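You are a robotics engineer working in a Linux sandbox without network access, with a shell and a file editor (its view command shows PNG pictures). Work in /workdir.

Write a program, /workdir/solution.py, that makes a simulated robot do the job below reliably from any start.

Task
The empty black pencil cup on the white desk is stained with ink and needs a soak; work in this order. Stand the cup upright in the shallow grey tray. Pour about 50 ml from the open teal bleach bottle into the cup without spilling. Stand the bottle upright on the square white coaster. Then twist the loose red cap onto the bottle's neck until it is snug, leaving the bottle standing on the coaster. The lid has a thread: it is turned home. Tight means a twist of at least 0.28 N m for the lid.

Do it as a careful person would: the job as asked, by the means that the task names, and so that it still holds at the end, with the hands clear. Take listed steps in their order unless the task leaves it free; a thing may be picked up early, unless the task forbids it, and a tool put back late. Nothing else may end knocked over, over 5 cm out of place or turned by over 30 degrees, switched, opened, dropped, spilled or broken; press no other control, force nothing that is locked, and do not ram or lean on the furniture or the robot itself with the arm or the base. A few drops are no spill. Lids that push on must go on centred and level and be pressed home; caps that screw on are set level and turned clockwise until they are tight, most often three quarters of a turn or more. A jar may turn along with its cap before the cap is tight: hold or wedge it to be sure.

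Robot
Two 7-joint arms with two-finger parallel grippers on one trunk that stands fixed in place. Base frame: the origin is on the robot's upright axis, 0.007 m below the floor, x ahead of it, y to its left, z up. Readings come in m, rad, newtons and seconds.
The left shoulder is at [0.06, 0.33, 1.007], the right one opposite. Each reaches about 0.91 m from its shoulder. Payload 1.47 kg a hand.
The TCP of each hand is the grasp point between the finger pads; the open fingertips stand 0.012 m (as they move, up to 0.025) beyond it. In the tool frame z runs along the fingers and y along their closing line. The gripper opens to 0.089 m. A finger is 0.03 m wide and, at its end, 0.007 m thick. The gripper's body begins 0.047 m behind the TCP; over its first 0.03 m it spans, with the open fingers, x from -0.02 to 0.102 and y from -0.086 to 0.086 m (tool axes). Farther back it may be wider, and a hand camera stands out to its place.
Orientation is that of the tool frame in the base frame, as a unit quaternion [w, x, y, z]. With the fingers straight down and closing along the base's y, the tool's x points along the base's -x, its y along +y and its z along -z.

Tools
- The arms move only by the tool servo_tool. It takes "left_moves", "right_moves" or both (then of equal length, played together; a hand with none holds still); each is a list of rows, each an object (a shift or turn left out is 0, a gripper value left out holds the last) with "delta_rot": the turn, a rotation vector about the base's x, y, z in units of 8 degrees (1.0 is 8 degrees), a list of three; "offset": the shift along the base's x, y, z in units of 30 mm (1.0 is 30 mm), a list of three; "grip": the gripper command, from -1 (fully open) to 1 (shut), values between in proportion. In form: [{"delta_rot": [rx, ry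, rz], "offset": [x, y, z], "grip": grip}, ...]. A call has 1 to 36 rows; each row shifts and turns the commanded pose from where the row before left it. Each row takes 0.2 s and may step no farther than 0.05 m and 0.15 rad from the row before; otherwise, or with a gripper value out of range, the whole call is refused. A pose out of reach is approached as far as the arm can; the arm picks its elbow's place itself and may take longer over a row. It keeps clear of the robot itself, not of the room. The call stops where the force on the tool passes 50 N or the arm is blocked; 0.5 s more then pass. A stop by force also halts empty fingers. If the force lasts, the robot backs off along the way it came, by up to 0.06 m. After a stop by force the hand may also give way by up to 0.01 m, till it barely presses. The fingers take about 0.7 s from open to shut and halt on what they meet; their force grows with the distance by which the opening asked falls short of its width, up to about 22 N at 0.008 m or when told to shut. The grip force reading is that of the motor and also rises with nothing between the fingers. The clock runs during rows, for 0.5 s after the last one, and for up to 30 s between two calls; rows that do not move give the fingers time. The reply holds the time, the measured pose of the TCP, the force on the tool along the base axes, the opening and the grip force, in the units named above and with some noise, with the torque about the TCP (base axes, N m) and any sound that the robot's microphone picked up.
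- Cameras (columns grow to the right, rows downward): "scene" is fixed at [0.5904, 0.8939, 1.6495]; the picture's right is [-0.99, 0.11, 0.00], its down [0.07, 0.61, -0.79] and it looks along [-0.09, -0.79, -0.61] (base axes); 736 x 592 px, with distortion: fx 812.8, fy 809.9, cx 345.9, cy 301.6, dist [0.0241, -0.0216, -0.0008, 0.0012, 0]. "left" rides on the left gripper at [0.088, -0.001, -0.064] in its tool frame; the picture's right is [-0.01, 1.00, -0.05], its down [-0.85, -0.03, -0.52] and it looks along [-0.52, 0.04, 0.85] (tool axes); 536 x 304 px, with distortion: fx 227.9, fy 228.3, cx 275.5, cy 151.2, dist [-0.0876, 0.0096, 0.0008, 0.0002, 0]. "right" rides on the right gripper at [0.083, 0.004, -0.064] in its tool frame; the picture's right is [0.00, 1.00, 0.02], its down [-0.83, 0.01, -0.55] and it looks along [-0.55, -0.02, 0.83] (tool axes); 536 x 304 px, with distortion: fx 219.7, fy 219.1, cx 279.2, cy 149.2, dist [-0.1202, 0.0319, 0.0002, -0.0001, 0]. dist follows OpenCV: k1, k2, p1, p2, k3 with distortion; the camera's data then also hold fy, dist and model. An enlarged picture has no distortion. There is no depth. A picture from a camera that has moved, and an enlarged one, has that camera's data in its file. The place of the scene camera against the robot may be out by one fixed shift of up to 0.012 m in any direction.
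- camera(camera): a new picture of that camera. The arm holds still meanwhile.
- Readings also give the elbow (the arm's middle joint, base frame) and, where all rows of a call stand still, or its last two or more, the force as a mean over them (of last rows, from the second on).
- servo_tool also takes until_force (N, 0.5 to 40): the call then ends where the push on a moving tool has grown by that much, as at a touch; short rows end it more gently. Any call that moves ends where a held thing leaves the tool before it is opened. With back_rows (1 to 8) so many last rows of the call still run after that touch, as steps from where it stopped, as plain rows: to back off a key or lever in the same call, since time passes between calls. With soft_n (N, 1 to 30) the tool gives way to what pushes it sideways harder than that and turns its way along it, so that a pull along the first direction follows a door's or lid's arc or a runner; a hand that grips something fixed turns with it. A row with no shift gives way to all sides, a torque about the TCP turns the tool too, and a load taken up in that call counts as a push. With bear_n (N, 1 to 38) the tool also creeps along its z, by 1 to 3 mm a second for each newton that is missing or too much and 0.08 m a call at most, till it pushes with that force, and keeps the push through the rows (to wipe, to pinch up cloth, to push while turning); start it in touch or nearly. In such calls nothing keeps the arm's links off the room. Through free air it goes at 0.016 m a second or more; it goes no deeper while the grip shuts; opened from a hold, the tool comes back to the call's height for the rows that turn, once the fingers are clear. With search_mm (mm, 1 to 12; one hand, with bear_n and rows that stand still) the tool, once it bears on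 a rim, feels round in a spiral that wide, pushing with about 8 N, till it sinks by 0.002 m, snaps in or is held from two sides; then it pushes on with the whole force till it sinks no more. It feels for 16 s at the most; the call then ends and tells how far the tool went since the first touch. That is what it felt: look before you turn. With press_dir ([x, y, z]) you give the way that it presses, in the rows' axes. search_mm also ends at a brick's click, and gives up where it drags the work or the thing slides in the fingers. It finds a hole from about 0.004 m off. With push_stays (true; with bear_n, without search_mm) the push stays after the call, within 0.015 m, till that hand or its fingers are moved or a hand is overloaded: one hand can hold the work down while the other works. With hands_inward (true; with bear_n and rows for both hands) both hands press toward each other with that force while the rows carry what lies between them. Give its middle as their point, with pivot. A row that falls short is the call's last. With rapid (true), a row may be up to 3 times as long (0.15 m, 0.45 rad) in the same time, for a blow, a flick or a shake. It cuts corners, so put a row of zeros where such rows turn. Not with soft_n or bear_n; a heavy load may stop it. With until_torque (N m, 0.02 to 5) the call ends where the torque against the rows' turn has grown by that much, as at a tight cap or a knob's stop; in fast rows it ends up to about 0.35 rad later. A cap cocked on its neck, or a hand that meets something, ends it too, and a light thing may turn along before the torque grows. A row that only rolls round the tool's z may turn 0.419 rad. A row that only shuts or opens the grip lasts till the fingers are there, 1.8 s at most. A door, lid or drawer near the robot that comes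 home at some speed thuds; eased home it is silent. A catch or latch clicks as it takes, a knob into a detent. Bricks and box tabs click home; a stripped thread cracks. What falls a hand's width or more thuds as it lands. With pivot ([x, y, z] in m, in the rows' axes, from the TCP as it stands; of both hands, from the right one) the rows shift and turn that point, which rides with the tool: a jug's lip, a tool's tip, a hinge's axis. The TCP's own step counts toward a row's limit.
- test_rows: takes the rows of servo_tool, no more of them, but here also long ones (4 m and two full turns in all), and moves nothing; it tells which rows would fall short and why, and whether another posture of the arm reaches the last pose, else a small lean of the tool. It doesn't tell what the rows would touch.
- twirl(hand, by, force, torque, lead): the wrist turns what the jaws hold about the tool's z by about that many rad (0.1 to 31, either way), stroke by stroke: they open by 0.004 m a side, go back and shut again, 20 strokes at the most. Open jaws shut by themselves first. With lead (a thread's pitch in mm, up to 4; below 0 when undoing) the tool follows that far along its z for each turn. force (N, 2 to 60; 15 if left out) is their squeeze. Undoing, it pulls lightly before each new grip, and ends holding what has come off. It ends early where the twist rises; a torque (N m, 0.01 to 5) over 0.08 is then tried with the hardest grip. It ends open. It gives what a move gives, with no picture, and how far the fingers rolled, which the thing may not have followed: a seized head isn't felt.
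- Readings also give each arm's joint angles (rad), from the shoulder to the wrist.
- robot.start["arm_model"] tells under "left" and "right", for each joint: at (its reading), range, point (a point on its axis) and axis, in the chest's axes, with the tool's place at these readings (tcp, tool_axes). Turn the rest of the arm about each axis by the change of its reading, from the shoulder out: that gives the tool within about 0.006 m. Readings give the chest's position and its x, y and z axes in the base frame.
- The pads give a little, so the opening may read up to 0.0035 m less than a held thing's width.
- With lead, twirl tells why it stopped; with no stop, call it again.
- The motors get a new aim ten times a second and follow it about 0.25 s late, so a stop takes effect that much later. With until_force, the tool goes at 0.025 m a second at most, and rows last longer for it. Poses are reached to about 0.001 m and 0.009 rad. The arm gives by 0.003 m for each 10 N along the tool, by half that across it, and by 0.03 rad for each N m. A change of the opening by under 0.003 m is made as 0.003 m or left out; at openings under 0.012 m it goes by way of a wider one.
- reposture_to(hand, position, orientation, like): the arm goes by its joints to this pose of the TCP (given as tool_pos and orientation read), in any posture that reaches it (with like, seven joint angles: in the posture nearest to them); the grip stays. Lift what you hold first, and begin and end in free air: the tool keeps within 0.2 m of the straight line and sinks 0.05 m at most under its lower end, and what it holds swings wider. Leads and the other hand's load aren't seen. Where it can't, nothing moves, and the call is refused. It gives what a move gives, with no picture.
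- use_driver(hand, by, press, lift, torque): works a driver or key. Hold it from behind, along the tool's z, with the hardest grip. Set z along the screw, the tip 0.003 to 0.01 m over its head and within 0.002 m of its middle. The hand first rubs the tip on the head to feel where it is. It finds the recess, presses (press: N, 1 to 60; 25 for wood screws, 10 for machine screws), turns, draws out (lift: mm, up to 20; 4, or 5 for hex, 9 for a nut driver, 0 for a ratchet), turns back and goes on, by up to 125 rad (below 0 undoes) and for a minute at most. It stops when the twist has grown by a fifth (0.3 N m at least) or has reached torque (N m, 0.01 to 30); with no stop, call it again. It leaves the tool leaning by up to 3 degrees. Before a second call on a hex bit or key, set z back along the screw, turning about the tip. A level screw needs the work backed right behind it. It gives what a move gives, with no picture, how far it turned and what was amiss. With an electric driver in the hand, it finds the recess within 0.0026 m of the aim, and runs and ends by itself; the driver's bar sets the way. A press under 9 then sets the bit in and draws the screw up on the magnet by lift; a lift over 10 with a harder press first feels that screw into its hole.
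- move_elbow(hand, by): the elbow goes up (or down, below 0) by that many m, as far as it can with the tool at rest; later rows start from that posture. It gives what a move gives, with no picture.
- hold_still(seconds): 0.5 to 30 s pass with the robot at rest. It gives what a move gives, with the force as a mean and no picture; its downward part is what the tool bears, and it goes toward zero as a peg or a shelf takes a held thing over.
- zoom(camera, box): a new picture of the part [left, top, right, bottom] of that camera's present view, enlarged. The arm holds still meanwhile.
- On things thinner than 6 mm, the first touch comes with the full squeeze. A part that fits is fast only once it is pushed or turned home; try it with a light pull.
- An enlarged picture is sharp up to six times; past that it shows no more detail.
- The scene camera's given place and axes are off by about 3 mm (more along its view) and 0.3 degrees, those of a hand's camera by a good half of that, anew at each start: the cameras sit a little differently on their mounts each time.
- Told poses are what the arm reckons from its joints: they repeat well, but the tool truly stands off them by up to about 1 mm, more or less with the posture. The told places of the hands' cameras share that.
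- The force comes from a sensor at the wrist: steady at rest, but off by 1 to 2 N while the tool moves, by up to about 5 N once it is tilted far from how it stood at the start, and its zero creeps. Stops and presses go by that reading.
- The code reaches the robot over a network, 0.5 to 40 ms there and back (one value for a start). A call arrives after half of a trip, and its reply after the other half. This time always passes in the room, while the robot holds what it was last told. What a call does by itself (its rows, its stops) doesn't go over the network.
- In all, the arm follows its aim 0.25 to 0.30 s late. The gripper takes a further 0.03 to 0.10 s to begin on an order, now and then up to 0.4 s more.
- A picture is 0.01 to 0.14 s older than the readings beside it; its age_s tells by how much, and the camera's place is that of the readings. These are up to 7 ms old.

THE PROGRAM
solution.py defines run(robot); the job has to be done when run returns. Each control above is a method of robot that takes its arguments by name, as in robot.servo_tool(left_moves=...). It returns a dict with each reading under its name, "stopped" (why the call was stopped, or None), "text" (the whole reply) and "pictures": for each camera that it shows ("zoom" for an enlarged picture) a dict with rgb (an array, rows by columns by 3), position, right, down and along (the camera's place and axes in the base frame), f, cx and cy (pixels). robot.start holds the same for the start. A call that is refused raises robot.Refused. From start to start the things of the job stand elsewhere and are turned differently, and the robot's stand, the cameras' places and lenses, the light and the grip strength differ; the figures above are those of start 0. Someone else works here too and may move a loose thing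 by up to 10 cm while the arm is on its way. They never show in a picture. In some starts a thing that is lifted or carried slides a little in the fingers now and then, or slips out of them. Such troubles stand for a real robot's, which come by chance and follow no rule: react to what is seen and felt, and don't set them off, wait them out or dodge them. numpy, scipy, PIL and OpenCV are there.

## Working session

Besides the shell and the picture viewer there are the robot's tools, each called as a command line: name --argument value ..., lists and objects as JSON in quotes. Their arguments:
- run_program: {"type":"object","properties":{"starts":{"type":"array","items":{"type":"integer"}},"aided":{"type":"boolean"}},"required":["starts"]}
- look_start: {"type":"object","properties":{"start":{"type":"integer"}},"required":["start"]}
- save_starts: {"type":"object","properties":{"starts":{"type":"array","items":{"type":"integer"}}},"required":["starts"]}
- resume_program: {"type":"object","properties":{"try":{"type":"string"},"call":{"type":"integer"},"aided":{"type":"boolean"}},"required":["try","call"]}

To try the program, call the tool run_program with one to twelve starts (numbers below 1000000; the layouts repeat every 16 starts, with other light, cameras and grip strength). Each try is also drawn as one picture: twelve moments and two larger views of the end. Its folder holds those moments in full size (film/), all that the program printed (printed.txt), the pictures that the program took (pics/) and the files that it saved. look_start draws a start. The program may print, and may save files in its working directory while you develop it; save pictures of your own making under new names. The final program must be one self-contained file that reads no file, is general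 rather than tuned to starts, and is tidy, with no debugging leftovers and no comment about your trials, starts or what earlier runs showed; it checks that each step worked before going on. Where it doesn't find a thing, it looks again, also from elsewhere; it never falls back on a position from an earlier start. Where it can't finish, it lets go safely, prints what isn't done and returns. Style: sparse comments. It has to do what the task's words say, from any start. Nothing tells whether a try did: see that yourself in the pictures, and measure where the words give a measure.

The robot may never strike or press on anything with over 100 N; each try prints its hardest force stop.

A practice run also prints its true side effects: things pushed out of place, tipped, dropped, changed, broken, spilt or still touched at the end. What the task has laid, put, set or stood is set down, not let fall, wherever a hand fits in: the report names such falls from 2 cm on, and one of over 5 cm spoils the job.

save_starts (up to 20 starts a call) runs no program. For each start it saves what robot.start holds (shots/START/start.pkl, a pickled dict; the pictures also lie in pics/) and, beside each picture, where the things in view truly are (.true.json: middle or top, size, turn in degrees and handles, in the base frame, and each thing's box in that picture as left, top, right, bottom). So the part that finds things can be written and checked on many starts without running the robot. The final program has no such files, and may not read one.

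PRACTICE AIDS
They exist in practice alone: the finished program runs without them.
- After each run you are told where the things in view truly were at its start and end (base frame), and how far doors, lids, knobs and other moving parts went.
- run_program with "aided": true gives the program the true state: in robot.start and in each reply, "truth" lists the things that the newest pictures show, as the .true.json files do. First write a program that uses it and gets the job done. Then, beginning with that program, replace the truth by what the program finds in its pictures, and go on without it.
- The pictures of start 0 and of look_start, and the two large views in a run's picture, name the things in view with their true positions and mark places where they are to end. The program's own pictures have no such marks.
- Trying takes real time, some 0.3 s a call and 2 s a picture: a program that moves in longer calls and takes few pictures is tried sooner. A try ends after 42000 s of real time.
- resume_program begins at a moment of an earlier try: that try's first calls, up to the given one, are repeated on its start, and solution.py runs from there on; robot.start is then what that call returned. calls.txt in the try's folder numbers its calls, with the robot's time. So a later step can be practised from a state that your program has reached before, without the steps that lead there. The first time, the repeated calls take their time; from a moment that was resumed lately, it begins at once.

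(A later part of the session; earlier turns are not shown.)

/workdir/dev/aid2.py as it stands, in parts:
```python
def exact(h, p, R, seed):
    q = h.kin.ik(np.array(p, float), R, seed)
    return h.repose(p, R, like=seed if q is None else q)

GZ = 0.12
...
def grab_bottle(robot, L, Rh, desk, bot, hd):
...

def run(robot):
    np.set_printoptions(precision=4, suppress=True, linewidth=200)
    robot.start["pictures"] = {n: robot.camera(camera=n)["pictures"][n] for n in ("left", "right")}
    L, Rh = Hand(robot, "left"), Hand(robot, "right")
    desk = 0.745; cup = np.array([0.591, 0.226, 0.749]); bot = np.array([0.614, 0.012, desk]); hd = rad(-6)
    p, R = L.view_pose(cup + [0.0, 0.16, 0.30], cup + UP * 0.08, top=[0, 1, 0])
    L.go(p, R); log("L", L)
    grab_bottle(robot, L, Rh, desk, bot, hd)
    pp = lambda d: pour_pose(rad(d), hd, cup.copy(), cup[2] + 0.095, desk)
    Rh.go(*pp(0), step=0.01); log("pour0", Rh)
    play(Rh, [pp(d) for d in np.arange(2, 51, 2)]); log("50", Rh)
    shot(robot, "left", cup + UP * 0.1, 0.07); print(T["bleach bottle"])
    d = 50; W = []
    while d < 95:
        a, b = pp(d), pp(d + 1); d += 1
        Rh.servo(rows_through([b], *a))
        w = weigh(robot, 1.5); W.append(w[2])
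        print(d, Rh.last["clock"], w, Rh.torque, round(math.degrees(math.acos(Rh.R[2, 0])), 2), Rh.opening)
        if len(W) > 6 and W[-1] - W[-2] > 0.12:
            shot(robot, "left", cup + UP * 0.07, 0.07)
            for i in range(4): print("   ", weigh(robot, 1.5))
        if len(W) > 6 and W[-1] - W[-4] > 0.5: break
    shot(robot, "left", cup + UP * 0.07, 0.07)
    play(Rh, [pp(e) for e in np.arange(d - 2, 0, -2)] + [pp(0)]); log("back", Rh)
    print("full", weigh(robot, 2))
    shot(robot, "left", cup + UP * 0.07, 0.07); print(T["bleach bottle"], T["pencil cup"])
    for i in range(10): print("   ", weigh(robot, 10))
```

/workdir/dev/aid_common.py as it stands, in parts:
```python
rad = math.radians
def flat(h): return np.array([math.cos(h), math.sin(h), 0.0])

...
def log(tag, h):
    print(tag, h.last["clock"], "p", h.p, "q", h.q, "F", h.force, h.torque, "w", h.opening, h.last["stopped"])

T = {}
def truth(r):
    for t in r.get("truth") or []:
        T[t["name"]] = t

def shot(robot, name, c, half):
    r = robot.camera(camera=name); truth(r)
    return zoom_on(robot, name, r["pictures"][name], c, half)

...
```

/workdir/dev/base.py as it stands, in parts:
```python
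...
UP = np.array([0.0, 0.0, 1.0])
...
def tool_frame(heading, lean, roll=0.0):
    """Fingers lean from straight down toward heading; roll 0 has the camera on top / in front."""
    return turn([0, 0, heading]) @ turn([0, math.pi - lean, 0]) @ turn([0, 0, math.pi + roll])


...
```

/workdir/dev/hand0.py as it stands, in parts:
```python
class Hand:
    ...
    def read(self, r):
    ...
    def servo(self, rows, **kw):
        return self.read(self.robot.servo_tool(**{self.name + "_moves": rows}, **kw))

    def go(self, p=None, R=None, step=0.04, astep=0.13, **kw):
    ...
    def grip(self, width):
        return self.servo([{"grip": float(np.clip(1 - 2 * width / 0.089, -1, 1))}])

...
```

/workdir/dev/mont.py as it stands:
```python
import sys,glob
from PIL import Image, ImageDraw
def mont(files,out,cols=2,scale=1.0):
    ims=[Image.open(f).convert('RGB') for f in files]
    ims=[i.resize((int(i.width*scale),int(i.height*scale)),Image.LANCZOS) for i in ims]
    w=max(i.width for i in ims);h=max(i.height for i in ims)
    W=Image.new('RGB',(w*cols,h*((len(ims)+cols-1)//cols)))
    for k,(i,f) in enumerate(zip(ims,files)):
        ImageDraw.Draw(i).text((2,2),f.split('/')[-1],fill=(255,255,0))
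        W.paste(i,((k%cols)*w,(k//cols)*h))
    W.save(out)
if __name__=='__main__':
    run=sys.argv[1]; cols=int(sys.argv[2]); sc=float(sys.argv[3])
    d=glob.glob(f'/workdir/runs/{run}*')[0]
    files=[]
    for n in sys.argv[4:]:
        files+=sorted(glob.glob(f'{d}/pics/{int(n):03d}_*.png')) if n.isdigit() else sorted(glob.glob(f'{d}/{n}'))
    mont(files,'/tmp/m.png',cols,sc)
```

View /tmp/m.png

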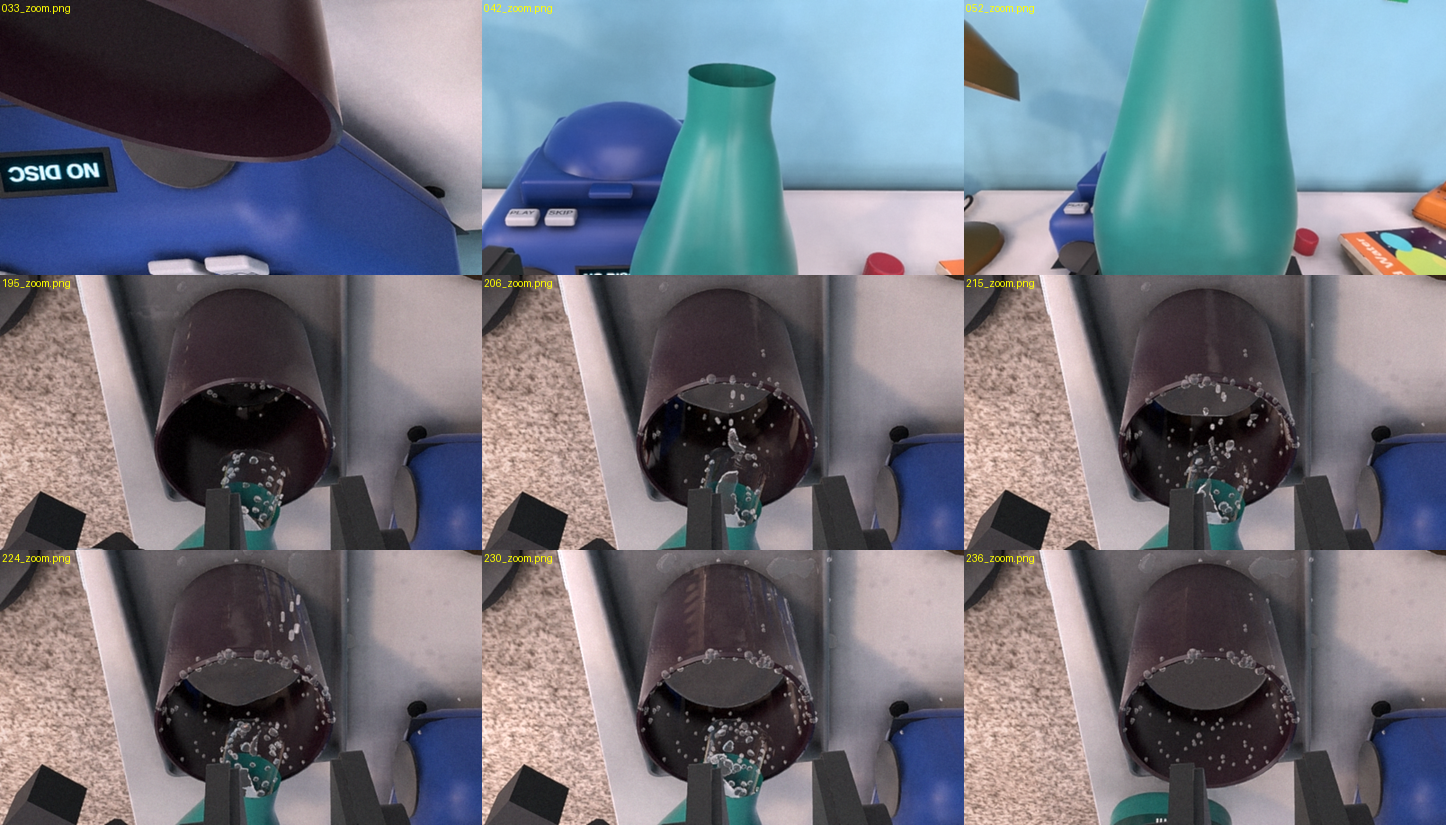

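```bash
cd /workdir/dev && python3 - <<'EOF'
s=open('aid2.py').read()
s=s[:s.index('def run(robot)')]
open('aid_common.py','a').write(s)
EOF
cat > aid3.py <<'EOF'
def run(robot):
    np.set_printoptions(precision=4, suppress=True, linewidth=200)
    truth(robot.start)
    L, Rh = Hand(robot, "left"), Hand(robot, "right")
    desk = 0.745; bot = np.array([0.614, 0.012, desk]); hd = rad(-6); co = np.array([0.619, -0.139, desk + 0.007]); cap = np.array([0.78, -0.16, desk])
    grab_bottle(robot, L, Rh, desk, bot, hd)
    hd = rad(-15); f = flat(hd); R = tool_frame(hd, math.pi / 2)
    tcp = co + UP * GZ - f * 0.004
    Rh.go(tcp + UP * 0.02, R, step=0.012)
    Rh.go(tcp - UP * 0.01, step=0.003, until_force=5); log("down", Rh); print(Rh.p - tcp)
    Rh.grip(0.089)
    Rh.go(Rh.p - f * 0.075, step=0.015); Rh.go(Rh.p + UP * 0.25); log("up", Rh)
    exact(Rh, (0.55, -0.28, 1.15), tool_frame(rad(10), rad(25)), [0, 0.0, 0.0, 1.8, 0, 1.3, 0]); log("R", Rh)
    shot(robot, "right", co + UP * 0.2, 0.1); print(T["bleach bottle"])
    bot = np.array(T["bleach bottle"]["centre"]); bot[2] = co[2]
    tcp = bot + UP * GZ - f * 0.004
    exact(L, tcp - f * 0.09 + UP * 0.25 + [0, 0.1, 0], R, [0.82, 0.4, 0.13, 1.65, -2.2, 1.06, 2.4]); log("Lpark", L)
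    L.go(tcp - f * 0.07 + UP * 0.05); L.go(tcp - f * 0.07); L.go(tcp, step=0.01, until_force=4); log("Lin", L)
    L.grip(0); log("Lshut", L)
    R = tool_frame(rad(10), rad(22))
    grasp = cap + UP * 0.024 - R[:, 2] * 0.008
    Rh.go(grasp + UP * 0.35 + [-0.05, -0.03, 0], R); Rh.go(grasp + UP * 0.07); Rh.grip(0.06); log("over cap", Rh)
    shot(robot, "right", cap + UP * 0.02, 0.04)
    Rh.go(grasp, step=0.01, until_force=4); log("at cap", Rh)
    Rh.grip(0); log("cap shut", Rh)
    Rh.go(grasp + UP * 0.05, step=0.015)
    shot(robot, "right", cap + UP * 0.07, 0.04); print(T["lid"], T["bleach bottle"])
    Rh.go(grasp + UP * 0.30 + [-0.02, 0, 0]); log("cap up", Rh)
    neck = np.array(T["bleach bottle"]["centre"]); neck[2] = co[2] + 0.263
    off = Rh.p - (np.array(T["lid"]["centre"]) + UP * 0.25 + [-0.02, 0, 0] - UP * 0.014)
    Rh.go(neck + off + UP * 0.02, step=0.015); log("over neck", Rh)
    shot(robot, "right", neck, 0.04); shot(robot, "scene", neck, 0.05); print(T["lid"], T["bleach bottle"])
    Rh.go(Rh.p - UP * 0.05, step=0.002, until_force=4); log("touch", Rh); print("cap bottom over coaster", (Rh.p - off)[2] - co[2])
    shot(robot, "right", neck, 0.04); print(T["lid"])
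EOF
cat base.py hand0.py aid_common.py aid3.py > ../solution.py
```

```text
(no output)
```

run_program --starts '[1]' --aided true

```text
start 1: the program ran to its end; ended at 71 s after 44 calls; force stops 0; side effects: bleach bottle is still touched; picture: runs/008_start1/film.png
truly, at the start (base frame, m): pencil cup middle [0.768, 0.247, 0.793], turned -76.0 degrees; stone tray middle [0.589, 0.226, 0.755], turned 101.0 degrees; bleach bottle middle [0.614, 0.012, 0.877], turned 174.0 degrees; transfer coaster middle [0.619, -0.139, 0.749], turned -67.0 degrees
truly, at the end (base frame, m): pencil cup middle [0.768, 0.247, 0.793], turned -76.0 degrees; stone tray middle [0.589, 0.226, 0.755], turned 101.0 degrees; bleach bottle middle [0.619, -0.135, 0.885], turned 162.0 degrees; transfer coaster middle [0.619, -0.139, 0.749], turned -67.0 degrees; lid middle [0.78, -0.16, 0.759], turned -28.0 degrees; cd player stop button middle [0.732, 0.033, 0.849], slid to -0.0 (shut 0.0, open 0.003); book middle [0.727, -0.294, 0.779], turned -81.0 degrees; book middle [0.648, -0.311, 0.749], turned -83.0 degrees; book middle [0.718, -0.304, 0.763], turned -91.0 degrees; cd player skip button middle [0.724, 0.117, 0.849], slid to -0.0 (shut 0.0, open 0.003); book middle [0.635, -0.025, 0.601], turned -99.0 degrees; cd player lid middle [0.809, 0.09, 0.875], turned to -0.0 degrees (shut 0.0, open 85.0); cd player middle [0.796, 0.089, 0.802], turned -85.0 degrees; cd player play button middle [0.722, 0.143, 0.849], slid to -0.0 (shut 0.0, open 0.003); spiral notebook middle [0.733, -0.277, 0.634], turned -79.0 degrees; spiral notebook middle [0.728, -0.274, 0.623], turned -79.0 degrees
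truly, parts that move: cd player stop button slides from 0 (shut) to 3 (open) mm: -0 at the start, -0 to -0 on the way, -0 at the end; cd player skip button slides from 0 (shut) to 3 (open) mm: -0 at the start, -0 to -0 on the way, -0 at the end; cd player play button slides from 0 (shut) to 3 (open) mm: -0 at the start, -0 to -0 on the way, -0 at the end; cd player lid turns from 0 (shut) to 85 (open) degrees: -0 at the start, -0 to -0 on the way, -0 at the end; desk lamp power switch turns from 0 (shut) to 50 (open) degrees: -0 at the start, -0 to -0 on the way, -0 at the end; desk drawer slides from 0 (shut) to 300 (open) mm: 0 at the start, 0 to 0 on the way, 0 at the end
R 34.1 p [ 0.5497 -0.2802  1.15  ] q [ 0.079 -0.278  0.009  1.962  0.044  1.021 -0.099] F [-0.6 -0.9 -1. ] [ 0.12 -0.14  0.04] w 0.0887 None
{'name': 'bleach bottle', 'centre': [0.621, -0.138, 0.884], 'size': [0.088, 0.07, 0.263], 'yaw': 165.0, 'tilt': 0, 'foot_top_z': [0.752, 1.015]}
Lpark 40.4 p [ 0.5301 -0.0141  1.122 ] q [ 0.777 -0.143 -0.005  2.292 -2.34   0.752  2.496] F [-1.2  0.5  1.6] [ 0.05  0.43 -0.13] w 0.0887 None
Lin 46.5 p [ 0.6169 -0.136   0.8714] q [ 0.742  0.77   0.136  1.787 -2.496  1.136  2.721] F [-1.3  0.3  1.6] [ 0.05  0.43 -0.11] w 0.0887 None
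Lshut 48.3 p [ 0.6166 -0.137   0.8714] q [ 0.744  0.77   0.136  1.787 -2.494  1.138  2.717] F [-1.7  0.1  1.6] [ 0.07  0.4  -0.13] w 0.0676 None
over cap 55.1 p [ 0.7766 -0.1599  0.8473] q [ 0.202  0.799  0.047  1.361 -0.091  0.602  0.119] F [-0.3 -0.6 -0.9] [ 0.09 -0.09  0.03] w 0.06 None
stopped stopped in row 3 (right hand): the arm was blocked; the commanded pose is now the measured one
at cap 56.5 p [ 0.7834 -0.1627  0.8439] q [ 0.202  0.815  0.04   1.356 -0.094  0.569  0.124] F [-0.2 -0.7 -0.1] [ 0.09 -0.05  0.03] w 0.06 stopped in row 3 (right hand): the arm was blocked; the commanded pose is now the measured one
cap shut 57.7 p [ 0.7836 -0.1624  0.8441] q [ 0.204  0.815  0.038  1.353 -0.094  0.572  0.126] F [-0.2 -0.7 -0.9] [ 0.1  -0.08  0.03] w 0.0 None
{'name': 'lid', 'centre': [0.78, -0.16, 0.759], 'size': [0.036, 0.036, 0.028], 'yaw': -28.0, 'tilt': 0, 'foot_top_z': [0.745, 0.773]} {'name': 'bleach bottle', 'centre': [0.62, -0.133, 0.885], 'size': [0.088, 0.07, 0.263], 'yaw': 164.0, 'tilt': 3, 'foot_top_z': [0.751, 1.019]}
cap up 62.3 p [ 0.7579 -0.1608  1.0775] q [ 0.208  0.581  0.059  1.065 -0.068  1.096  0.099] F [-0.5 -0.5 -0.8] [ 0.07 -0.1   0.02] w 0.0 None
over neck 64.9 p [ 0.6181 -0.1337  1.1176] q [ 0.274  0.08   0.093  1.655 -0.093  1.012  0.227] F [-0.1 -0.5 -0.6] [ 0.08 -0.06  0.03] w 0.0 None
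{'name': 'lid', 'centre': [0.78, -0.16, 0.759], 'size': [0.036, 0.036, 0.028], 'yaw': -28.0, 'tilt': 0, 'foot_top_z': [0.745, 0.773]} {'name': 'bleach bottle', 'centre': [0.619, -0.135, 0.885], 'size': [0.088, 0.07, 0.263], 'yaw': 162.0, 'tilt': 3, 'foot_top_z': [0.751, 1.018]}
touch 70.7 p [ 0.6183 -0.1339  1.0683] q [ 0.272  0.084  0.091  1.791 -0.101  0.874  0.241] F [-0.4 -0.6 -0.8] [ 0.08 -0.09  0.02] w 0.0 None
cap bottom over coaster 0.2338
{'name': 'lid', 'centre': [0.78, -0.16, 0.759], 'size': [0.036, 0.036, 0.028], 'yaw': -28.0, 'tilt': 0, 'foot_top_z': [0.745, 0.773]}
```

```bash
cd /workdir/dev
cat > aid4.py <<'EOF'
GZ = 0.135
def run(robot):
    np.set_printoptions(precision=4, suppress=True, linewidth=200)
    truth(robot.start)
    L, Rh = Hand(robot, "left"), Hand(robot, "right")
    desk = 0.745; bot = np.array([0.614, 0.012, desk]); hd = rad(-6); co = np.array([0.619, -0.139, desk + 0.007]); cap = np.array([0.78, -0.16, desk])
    exact(Rh, (0.55, -0.25, 1.15), tool_frame(rad(10), rad(25)), [0, 0.0, 0.0, 1.8, 0, 1.3, 0]); log("R", Rh)
    R = tool_frame(hd, math.pi / 2, math.pi); f = flat(hd)
    tcp = bot + UP * GZ - f * 0.004
    exact(L, tcp - f * 0.09 + UP * 0.25 + [0, 0.1, 0], R, [0.3, 0.3, 0.5, 2.2, -2.2, 1.06, -0.7]); log("Lpark", L)
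    L.go(tcp - f * 0.07 + UP * 0.05); L.go(tcp - f * 0.07); 
    shot(robot, "left", bot + UP * 0.15, 0.1)
    L.go(tcp, step=0.01, until_force=4); log("Lin", L)
    L.grip(0); log("Lshut", L)
    L.go(tcp + UP * 0.035, step=0.007); L.go(L.p + [-0.02, 0.06, 0], step=0.01)
    R = tool_frame(rad(10), rad(16))
    grasp = cap + UP * 0.027
    Rh.go(grasp + UP * 0.25 + [-0.05, -0.03, 0], R); Rh.go(grasp + UP * 0.07); Rh.grip(0.055); log("over cap", Rh)
    shot(robot, "right", cap + UP * 0.02, 0.04)
    grasp = cap + UP * 0.008 - R[:, 2] * 0.023 + flat(rad(10)) * 0.002
    Rh.go(grasp, step=0.01, until_force=4); log("at cap", Rh)
    Rh.grip(0); log("cap shut", Rh)
    Rh.go(grasp + UP * 0.05, step=0.015)
    shot(robot, "right", cap + UP * 0.07, 0.04); print(T["lid"])
    off = Rh.p - (np.array(T["lid"]["centre"]) - UP * 0.014); print("off", off)
    Rh.go(grasp + UP * 0.33 + [-0.05, -0.03, 0]); log("cap up", Rh)
    hd = rad(-20); f = flat(hd); R = tool_frame(hd, math.pi / 2, math.pi)
    tcp = co + UP * GZ - f * 0.004
    L.go(tcp + UP * 0.02, R, step=0.012)
    L.go(tcp - UP * 0.01, step=0.003, until_force=5); log("down", L); print(L.p - tcp)
    shot(robot, "scene", co + UP * 0.26, 0.05); print(T["bleach bottle"])
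    neck = np.array(T["bleach bottle"]["centre"]); neck[2] = co[2] + 0.263
    Rh.go(neck + off + UP * 0.03, step=0.03); Rh.go(neck + off + UP * 0.008, step=0.01); log("over neck", Rh)
    shot(robot, "right", neck, 0.04); print(T["lid"], T["bleach bottle"])
    Rh.go(Rh.p - UP * 0.04, step=0.002, until_force=4); log("touch", Rh); print("cap bottom over coaster", (Rh.p - off)[2] - co[2])
    shot(robot, "right", neck, 0.04); print(T["lid"])
EOF
cat base.py hand0.py aid_common.py aid4.py > ../solution.py
```

```text
(no output)
```

run_program --starts '[1]' --aided true

```text
start 1: the program ran to its end; ended at 43 s after 32 calls; force stops 0; side effects: bleach bottle is still touched; bleach bottle/cap is still touched; picture: runs/009_start1/film.png
truly, at the start (base frame, m): pencil cup middle [0.768, 0.247, 0.793], turned -76.0 degrees; stone tray middle [0.589, 0.226, 0.755], turned 101.0 degrees; bleach bottle middle [0.614, 0.012, 0.877], turned 174.0 degrees; transfer coaster middle [0.619, -0.139, 0.749], turned -67.0 degrees
truly, at the end (base frame, m): pencil cup middle [0.768, 0.247, 0.793], turned -76.0 degrees; stone tray middle [0.589, 0.226, 0.755], turned 101.0 degrees; bleach bottle middle [0.617, -0.139, 0.884], turned 166.0 degrees; transfer coaster middle [0.619, -0.139, 0.749], turned -67.0 degrees; lid middle [0.618, -0.138, 1.03], turned -28.0 degrees; cd player stop button middle [0.732, 0.033, 0.849], slid to -0.0 (shut 0.0, open 0.003); book middle [0.726, -0.295, 0.779], turned -81.0 degrees; book middle [0.648, -0.311, 0.749], turned -83.0 degrees; book middle [0.718, -0.304, 0.763], turned -91.0 degrees; cd player skip button middle [0.724, 0.117, 0.849], slid to -0.0 (shut 0.0, open 0.003); cd player lid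 middle [0.809, 0.09, 0.875], turned to -0.0 degrees (shut 0.0, open 85.0); cd player play button middle [0.722, 0.143, 0.849], slid to -0.0 (shut 0.0, open 0.003); cd player middle [0.796, 0.089, 0.802], turned -85.0 degrees; alarm clock hour button middle [0.821, -0.501, 0.804], slid to -0.0 (shut 0.0, open 0.003); alarm clock alarm switch middle [0.861, -0.483, 0.814], turned to 0.0 degrees (shut 0.0, open 50.0)
truly, parts that move: cd player play button slides from 0 (shut) to 3 (open) mm: -0 at the start, -0 to -0 on the way, -0 at the end; cd player skip button slides from 0 (shut) to 3 (open) mm: -0 at the start, -0 to -0 on the way, -0 at the end; cd player stop button slides from 0 (shut) to 3 (open) mm: -0 at the start, -0 to -0 on the way, -0 at the end; cd player lid turns from 0 (shut) to 85 (open) degrees: -0 at the start, -0 to -0 on the way, -0 at the end; desk lamp power switch turns from 0 (shut) to 50 (open) degrees: -0 at the start, -0 to -0 on the way, -0 at the end; desk drawer slides from 0 (shut) to 300 (open) mm: 0 at the start, 0 to 0 on the way, 0 at the end; alarm clock alarm switch turns from 0 (shut) to 50 (open) degrees: 0 at the start, 0 to 0 on the way, 0 at the end; alarm clock hour button slides from 0 (shut) to 3 (open) mm: -0 at the start, -0 to -0 on the way, -0 at the end
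0.44 -0.15] w 0.0676 None
over cap 23.9 p [ 0.7798 -0.159   0.8412] q [ 0.19   0.892  0.077  1.169 -0.103  0.806  0.11 ] F [-0.2 -0.4 -0.7] [ 0.06 -0.06  0.01] w 0.0548 None
at cap 27.1 p [ 0.7754 -0.1621  0.7752] q [ 0.188  0.972  0.068  1.223 -0.11   0.674  0.115] F [-0.4 -0.1 -0.3] [ 0.03 -0.06  0.  ] w 0.0548 None
cap shut 28.6 p [ 0.7759 -0.1621  0.7755] q [ 0.188  0.972  0.068  1.222 -0.11   0.675  0.115] F [-0.3 -0.2 -0.6] [ 0.02 -0.06  0.  ] w 0.0357 None
{'name': 'lid', 'centre': [0.78, -0.159, 0.808], 'size': [0.036, 0.036, 0.028], 'yaw': -28.0, 'tilt': 0, 'foot_top_z': [0.794, 0.822]}
off [-0.0046 -0.001   0.0301]
cap up 32.3 p [ 0.7255 -0.1905  1.1059] q [ 0.159  0.569  0.091  0.946 -0.065  1.353  0.052] F [-0.6 -0.1 -0.3] [ 0.01 -0.09  0.  ] w 0.0357 None
stopped stopped in row 6 (left hand): the force on the tool changed by as much as was asked; the commanded pose now lies on the row's line, as far along as the tool got
down 38.2 p [ 0.6148 -0.1381  0.8984] q [ 0.41   0.74   0.475  1.857 -2.697  1.141 -0.538] F [-0.8  0.1 -0.5] [ 0.04  0.43 -0.09] w 0.0673 stopped in row 6 (left hand): the force on the tool changed by as much as was asked; the commanded pose now lies on the row's line, as far along as the tool got
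[-0.0004 -0.0005  0.0114]
{'name': 'bleach bottle', 'centre': [0.617, -0.139, 0.884], 'size': [0.088, 0.07, 0.263], 'yaw': 166.0, 'tilt': 1, 'foot_top_z': [0.752, 1.016]}
over neck 40.9 p [ 0.613  -0.1393  1.0531] q [ 0.229  0.147  0.129  1.702 -0.079  1.023  0.206] F [-0.3 -0.5 -0.8] [ 0.07 -0.07  0.02] w 0.0357 None
{'name': 'lid', 'centre': [0.618, -0.138, 1.037], 'size': [0.036, 0.036, 0.028], 'yaw': -28.0, 'tilt': 0, 'foot_top_z': [1.023, 1.051]} {'name': 'bleach bottle', 'centre': [0.617, -0.139, 0.884], 'size': [0.088, 0.07, 0.263], 'yaw': 166.0, 'tilt': 1, 'foot_top_z': [0.752, 1.016]}
stopped stopped in row 7 (right hand): the force on the tool changed by as much as was asked; the commanded pose now lies on the row's line, as far along as the tool got
touch 42.9 p [ 0.6129 -0.1391  1.0458] q [ 0.229  0.15   0.129  1.719 -0.08   1.004  0.208] F [-0.5 -0.3  0.3] [ 0.01 -0.09  0.  ] w 0.0357 stopped in row 7 (right hand): the force on the tool changed by as much as was asked; the commanded pose now lies on the row's line, as far along as the tool got
cap bottom over coaster 0.26370000000000005
{'name': 'lid', 'centre': [0.618, -0.138, 1.03], 'size': [0.036, 0.036, 0.028], 'yaw': -28.0, 'tilt': 0, 'foot_top_z': [1.016, 1.044]}
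```

```bash
cd /workdir/dev; head -5 ../runs/009*/printed.txt | cut -c1-200; python3 mont.py 009 3 0.9 'pics/*_zoom.png'
cat > aid5.py <<'EOF'
def run(robot):
    np.set_printoptions(precision=4, suppress=True, linewidth=200)
    robot.start["pictures"] = {n: robot.camera(camera=n)["pictures"][n] for n in ("left", "right")}
    L, Rh = Hand(robot, "left"), Hand(robot, "right")
    neck = np.array([0.617, -0.139, 1.015])
    r = Rh.servo([{}] * 3, bear_n=6, search_mm=5, press_dir=[0, 0, -1]); log("search", Rh); print(r["text"][:400])
    shot(robot, "right", neck, 0.04); print(T["lid"], T["bleach bottle"]["centre"], T["bleach bottle"]["tilt"])
EOF
cat base.py hand0.py aid_common.py aid5.py > ../solution.py
```

```text
R 3.4 p [ 0.55   -0.2502  1.1497] q [ 0.08  -0.264  0.066  1.95   0.033  1.019 -0.033] F [-0.4 -0.6 -1. ] [ 0.08 -0.11  0.03] w 0.0887 None
Lpark 6.6 p [0.5203 0.1221 1.1294] q [ 0.175 -0.459  0.339  2.508 -2.405  0.571 -0.496] F [-1.5  0.5  1.8] [ 0.02  0.46 -0.16] w 0.0887 None
Lin 12.7 p [0.6102 0.0138 0.8802] q [ 0.309  0.581  0.422  2.192 -2.576  1.344 -0.41 ] F [-1.6  0.5  1.8] [ 0.02  0.47 -0.15] w 0.0887 None
Lshut 14.4 p [0.6099 0.0133 0.8804] q [ 0.311  0.581  0.422  2.194 -2.578  1.346 -0.41 ] F [-2.   0.2  1.8] [ 0.03  0.44 -0.15] w 0.0676 None
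over cap 23.9 p [ 0.7798 -0.159   0.8412] q [ 0.19   0.892  0.077  1.169 -0.103  0.806  0.11 ] F [-0.2 -0.4 -0.7] [ 0.06 -0.06  0.01] w 0.0548 None
```

View /tmp/m.png

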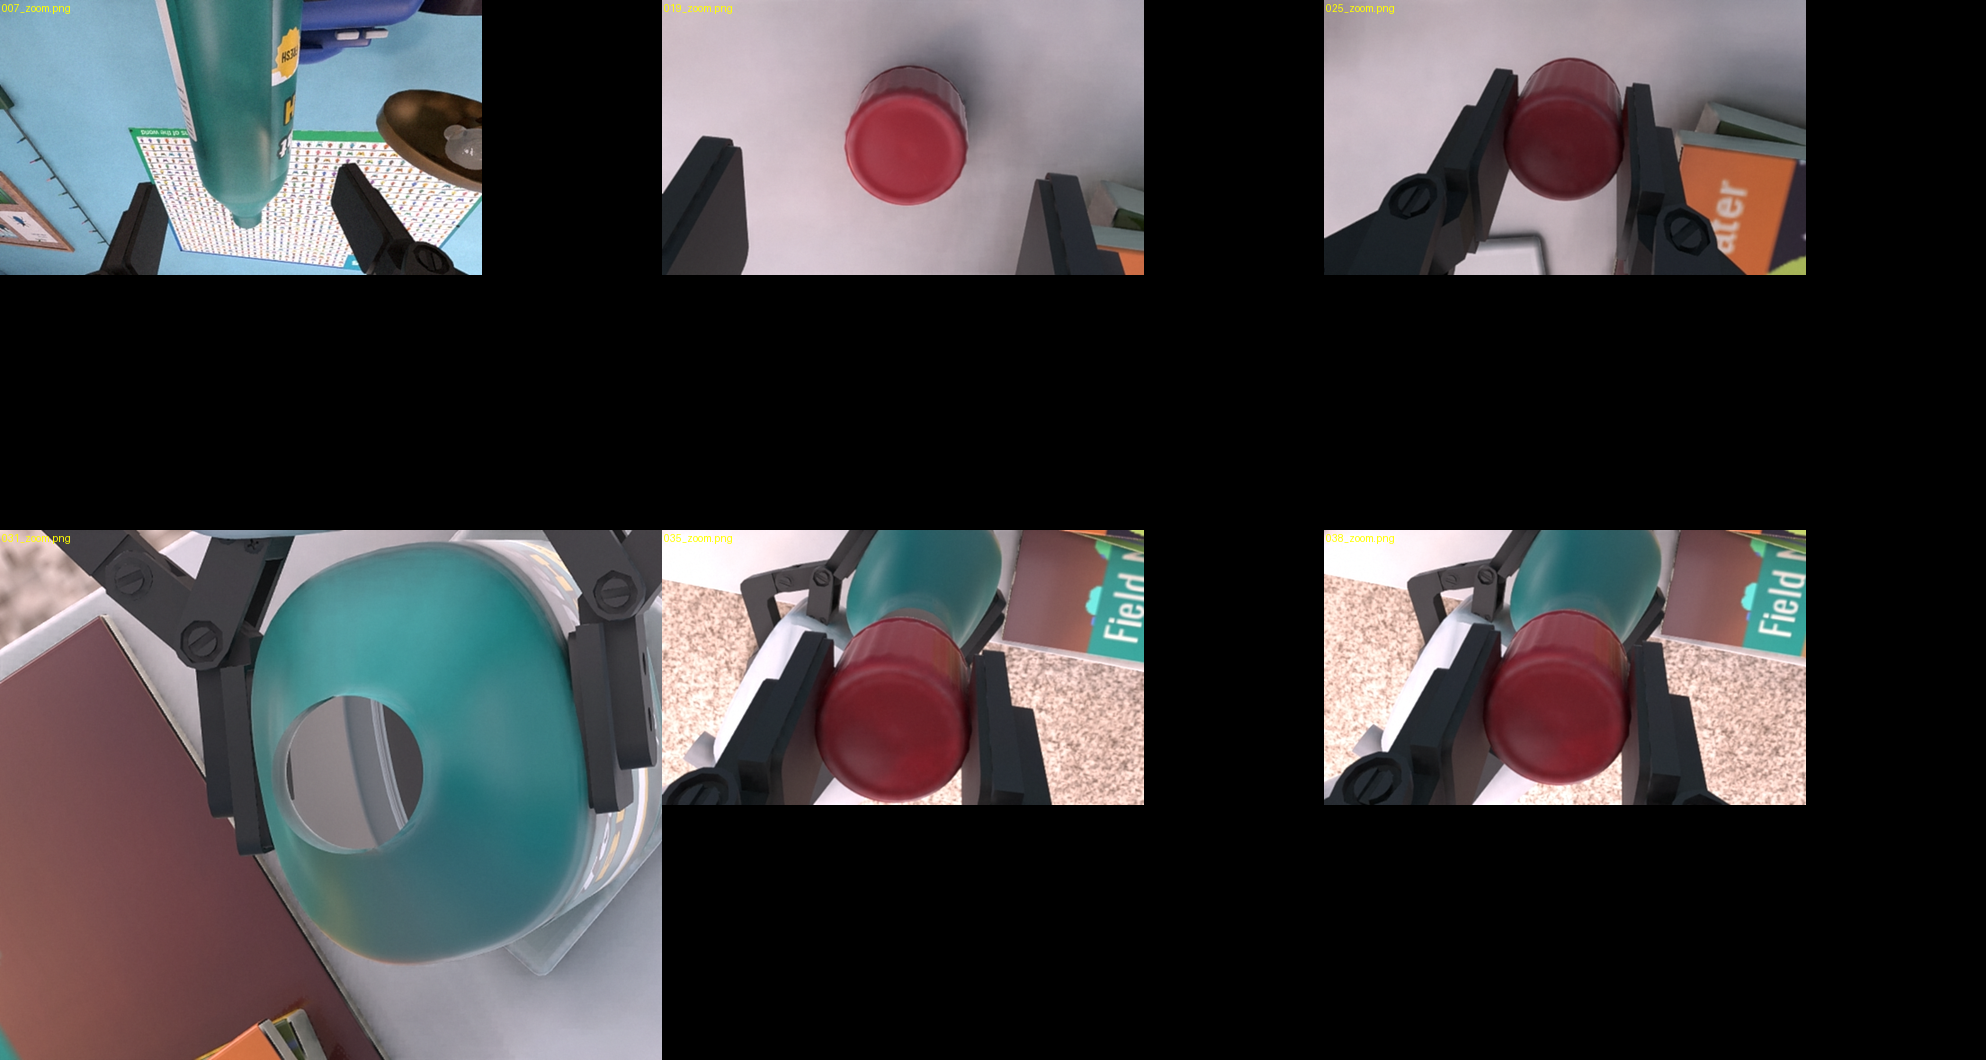

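resume_program --try "009_start1" --call 32 --aided true

```text
start 1: the program ran to its end; ended at 54 s after 5 calls; force stops 0; side effects: bleach bottle is still touched; bleach bottle/cap is still touched; picture: runs/010_start1/film.png
truly, at the start (base frame, m): pencil cup middle [0.768, 0.247, 0.793], turned -76.0 degrees; stone tray middle [0.589, 0.226, 0.755], turned 101.0 degrees; bleach bottle middle [0.614, 0.012, 0.877], turned 174.0 degrees; transfer coaster middle [0.619, -0.139, 0.749], turned -67.0 degrees
truly, at the end (base frame, m): pencil cup middle [0.768, 0.247, 0.793], turned -76.0 degrees; stone tray middle [0.589, 0.226, 0.755], turned 101.0 degrees; bleach bottle middle [0.617, -0.138, 0.884], turned 166.0 degrees; transfer coaster middle [0.619, -0.139, 0.749], turned -67.0 degrees; lid middle [0.615, -0.137, 1.008], turned -29.0 degrees; cd player stop button middle [0.732, 0.033, 0.849], slid to -0.0 (shut 0.0, open 0.003); book middle [0.726, -0.295, 0.779], turned -81.0 degrees; book middle [0.648, -0.311, 0.749], turned -83.0 degrees; book middle [0.718, -0.304, 0.763], turned -91.0 degrees; cd player skip button middle [0.724, 0.117, 0.849], slid to -0.0 (shut 0.0, open 0.003); cd player lid middle [0.809, 0.09, 0.875], turned to -0.0 degrees (shut 0.0, open 85.0); cd player play button middle [0.722, 0.143, 0.849], slid to -0.0 (shut 0.0, open 0.003); cd player middle [0.796, 0.089, 0.802], turned -85.0 degrees; alarm clock hour button middle [0.821, -0.501, 0.804], slid to -0.0 (shut 0.0, open 0.003); alarm clock alarm switch middle [0.861, -0.483, 0.814], turned to 0.0 degrees (shut 0.0, open 50.0)
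truly, parts that move: cd player play button slides from 0 (shut) to 3 (open) mm: -0 at the start, -0 to -0 on the way, -0 at the end; cd player skip button slides from 0 (shut) to 3 (open) mm: -0 at the start, -0 to -0 on the way, -0 at the end; cd player stop button slides from 0 (shut) to 3 (open) mm: -0 at the start, -0 to -0 on the way, -0 at the end; cd player lid turns from 0 (shut) to 85 (open) degrees: -0 at the start, -0 to -0 on the way, -0 at the end; desk lamp power switch turns from 0 (shut) to 50 (open) degrees: -0 at the start, -0 to -0 on the way, -0 at the end; desk drawer slides from 0 (shut) to 300 (open) mm: 0 at the start, 0 to 0 on the way, 0 at the end; alarm clock hour button slides from 0 (shut) to 3 (open) mm: -0 at the start, -0 to -0 on the way, -0 at the end; alarm clock alarm switch turns from 0 (shut) to 50 (open) degrees: 0 at the start, 0 to 0 on the way, 0 at the end
search 54.1 p [ 0.6098 -0.1384  1.0244] q [ 0.232  0.145  0.131  1.789 -0.094  0.934  0.225] F [-0.2 -1.1 -0.1] [ 0.11 -0.05  0.01] w 0.0357 stopped in row 3 (right hand): it sank and bears again, or is held from two sides; the commanded pose is now the measured one
clock: 54.1
left_tool_pos: [0.6151, -0.1375, 0.8987]
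left_orientation: [0.696, 0.123, 0.696, -0.123]
left_wrist_force: [-1.3, 1.2, -0.7]
left_mean force: [-0.64, 0.43, -2.2]
left_torque: [0.01, 0.43, -0.08]
left_opening: 0.0673
left_grasp_force: 26.6
left_joint angles: [0.41, 0.742, 0.473, 1.859, -2.702, 1.15, -0.531]
left_elbow: [0.2629, 0.2153, 1.192]
right_tool_pos: [0.6098, -0.1384, 1.0244]
ri
{'name': 'lid', 'centre': [0.615, -0.137, 1.008], 'size': [0.036, 0.036, 0.028], 'yaw': -29.0, 'tilt': 1, 'foot_top_z': [0.994, 1.023]} [0.617, -0.138, 0.884] 1
```

```bash
cd /workdir; ls; ls dev runs
```

```text
dev
pics
runs
shots
solution.py
start0
dev:
aid1.py
aid2.py
aid3.py
aid4.py
aid5.py
aid_common.py
base.py
ex1.py
ex2.py
ex3.py
hand0.py
mont.py
t1.py
t2.py
t3.py
t4.py
t5.py
util.py

runs:
002_start1
003_start0
003_start2
004_start1
005_start1
006_start1
007_start1
008_start1
009_start1
010_start1
```

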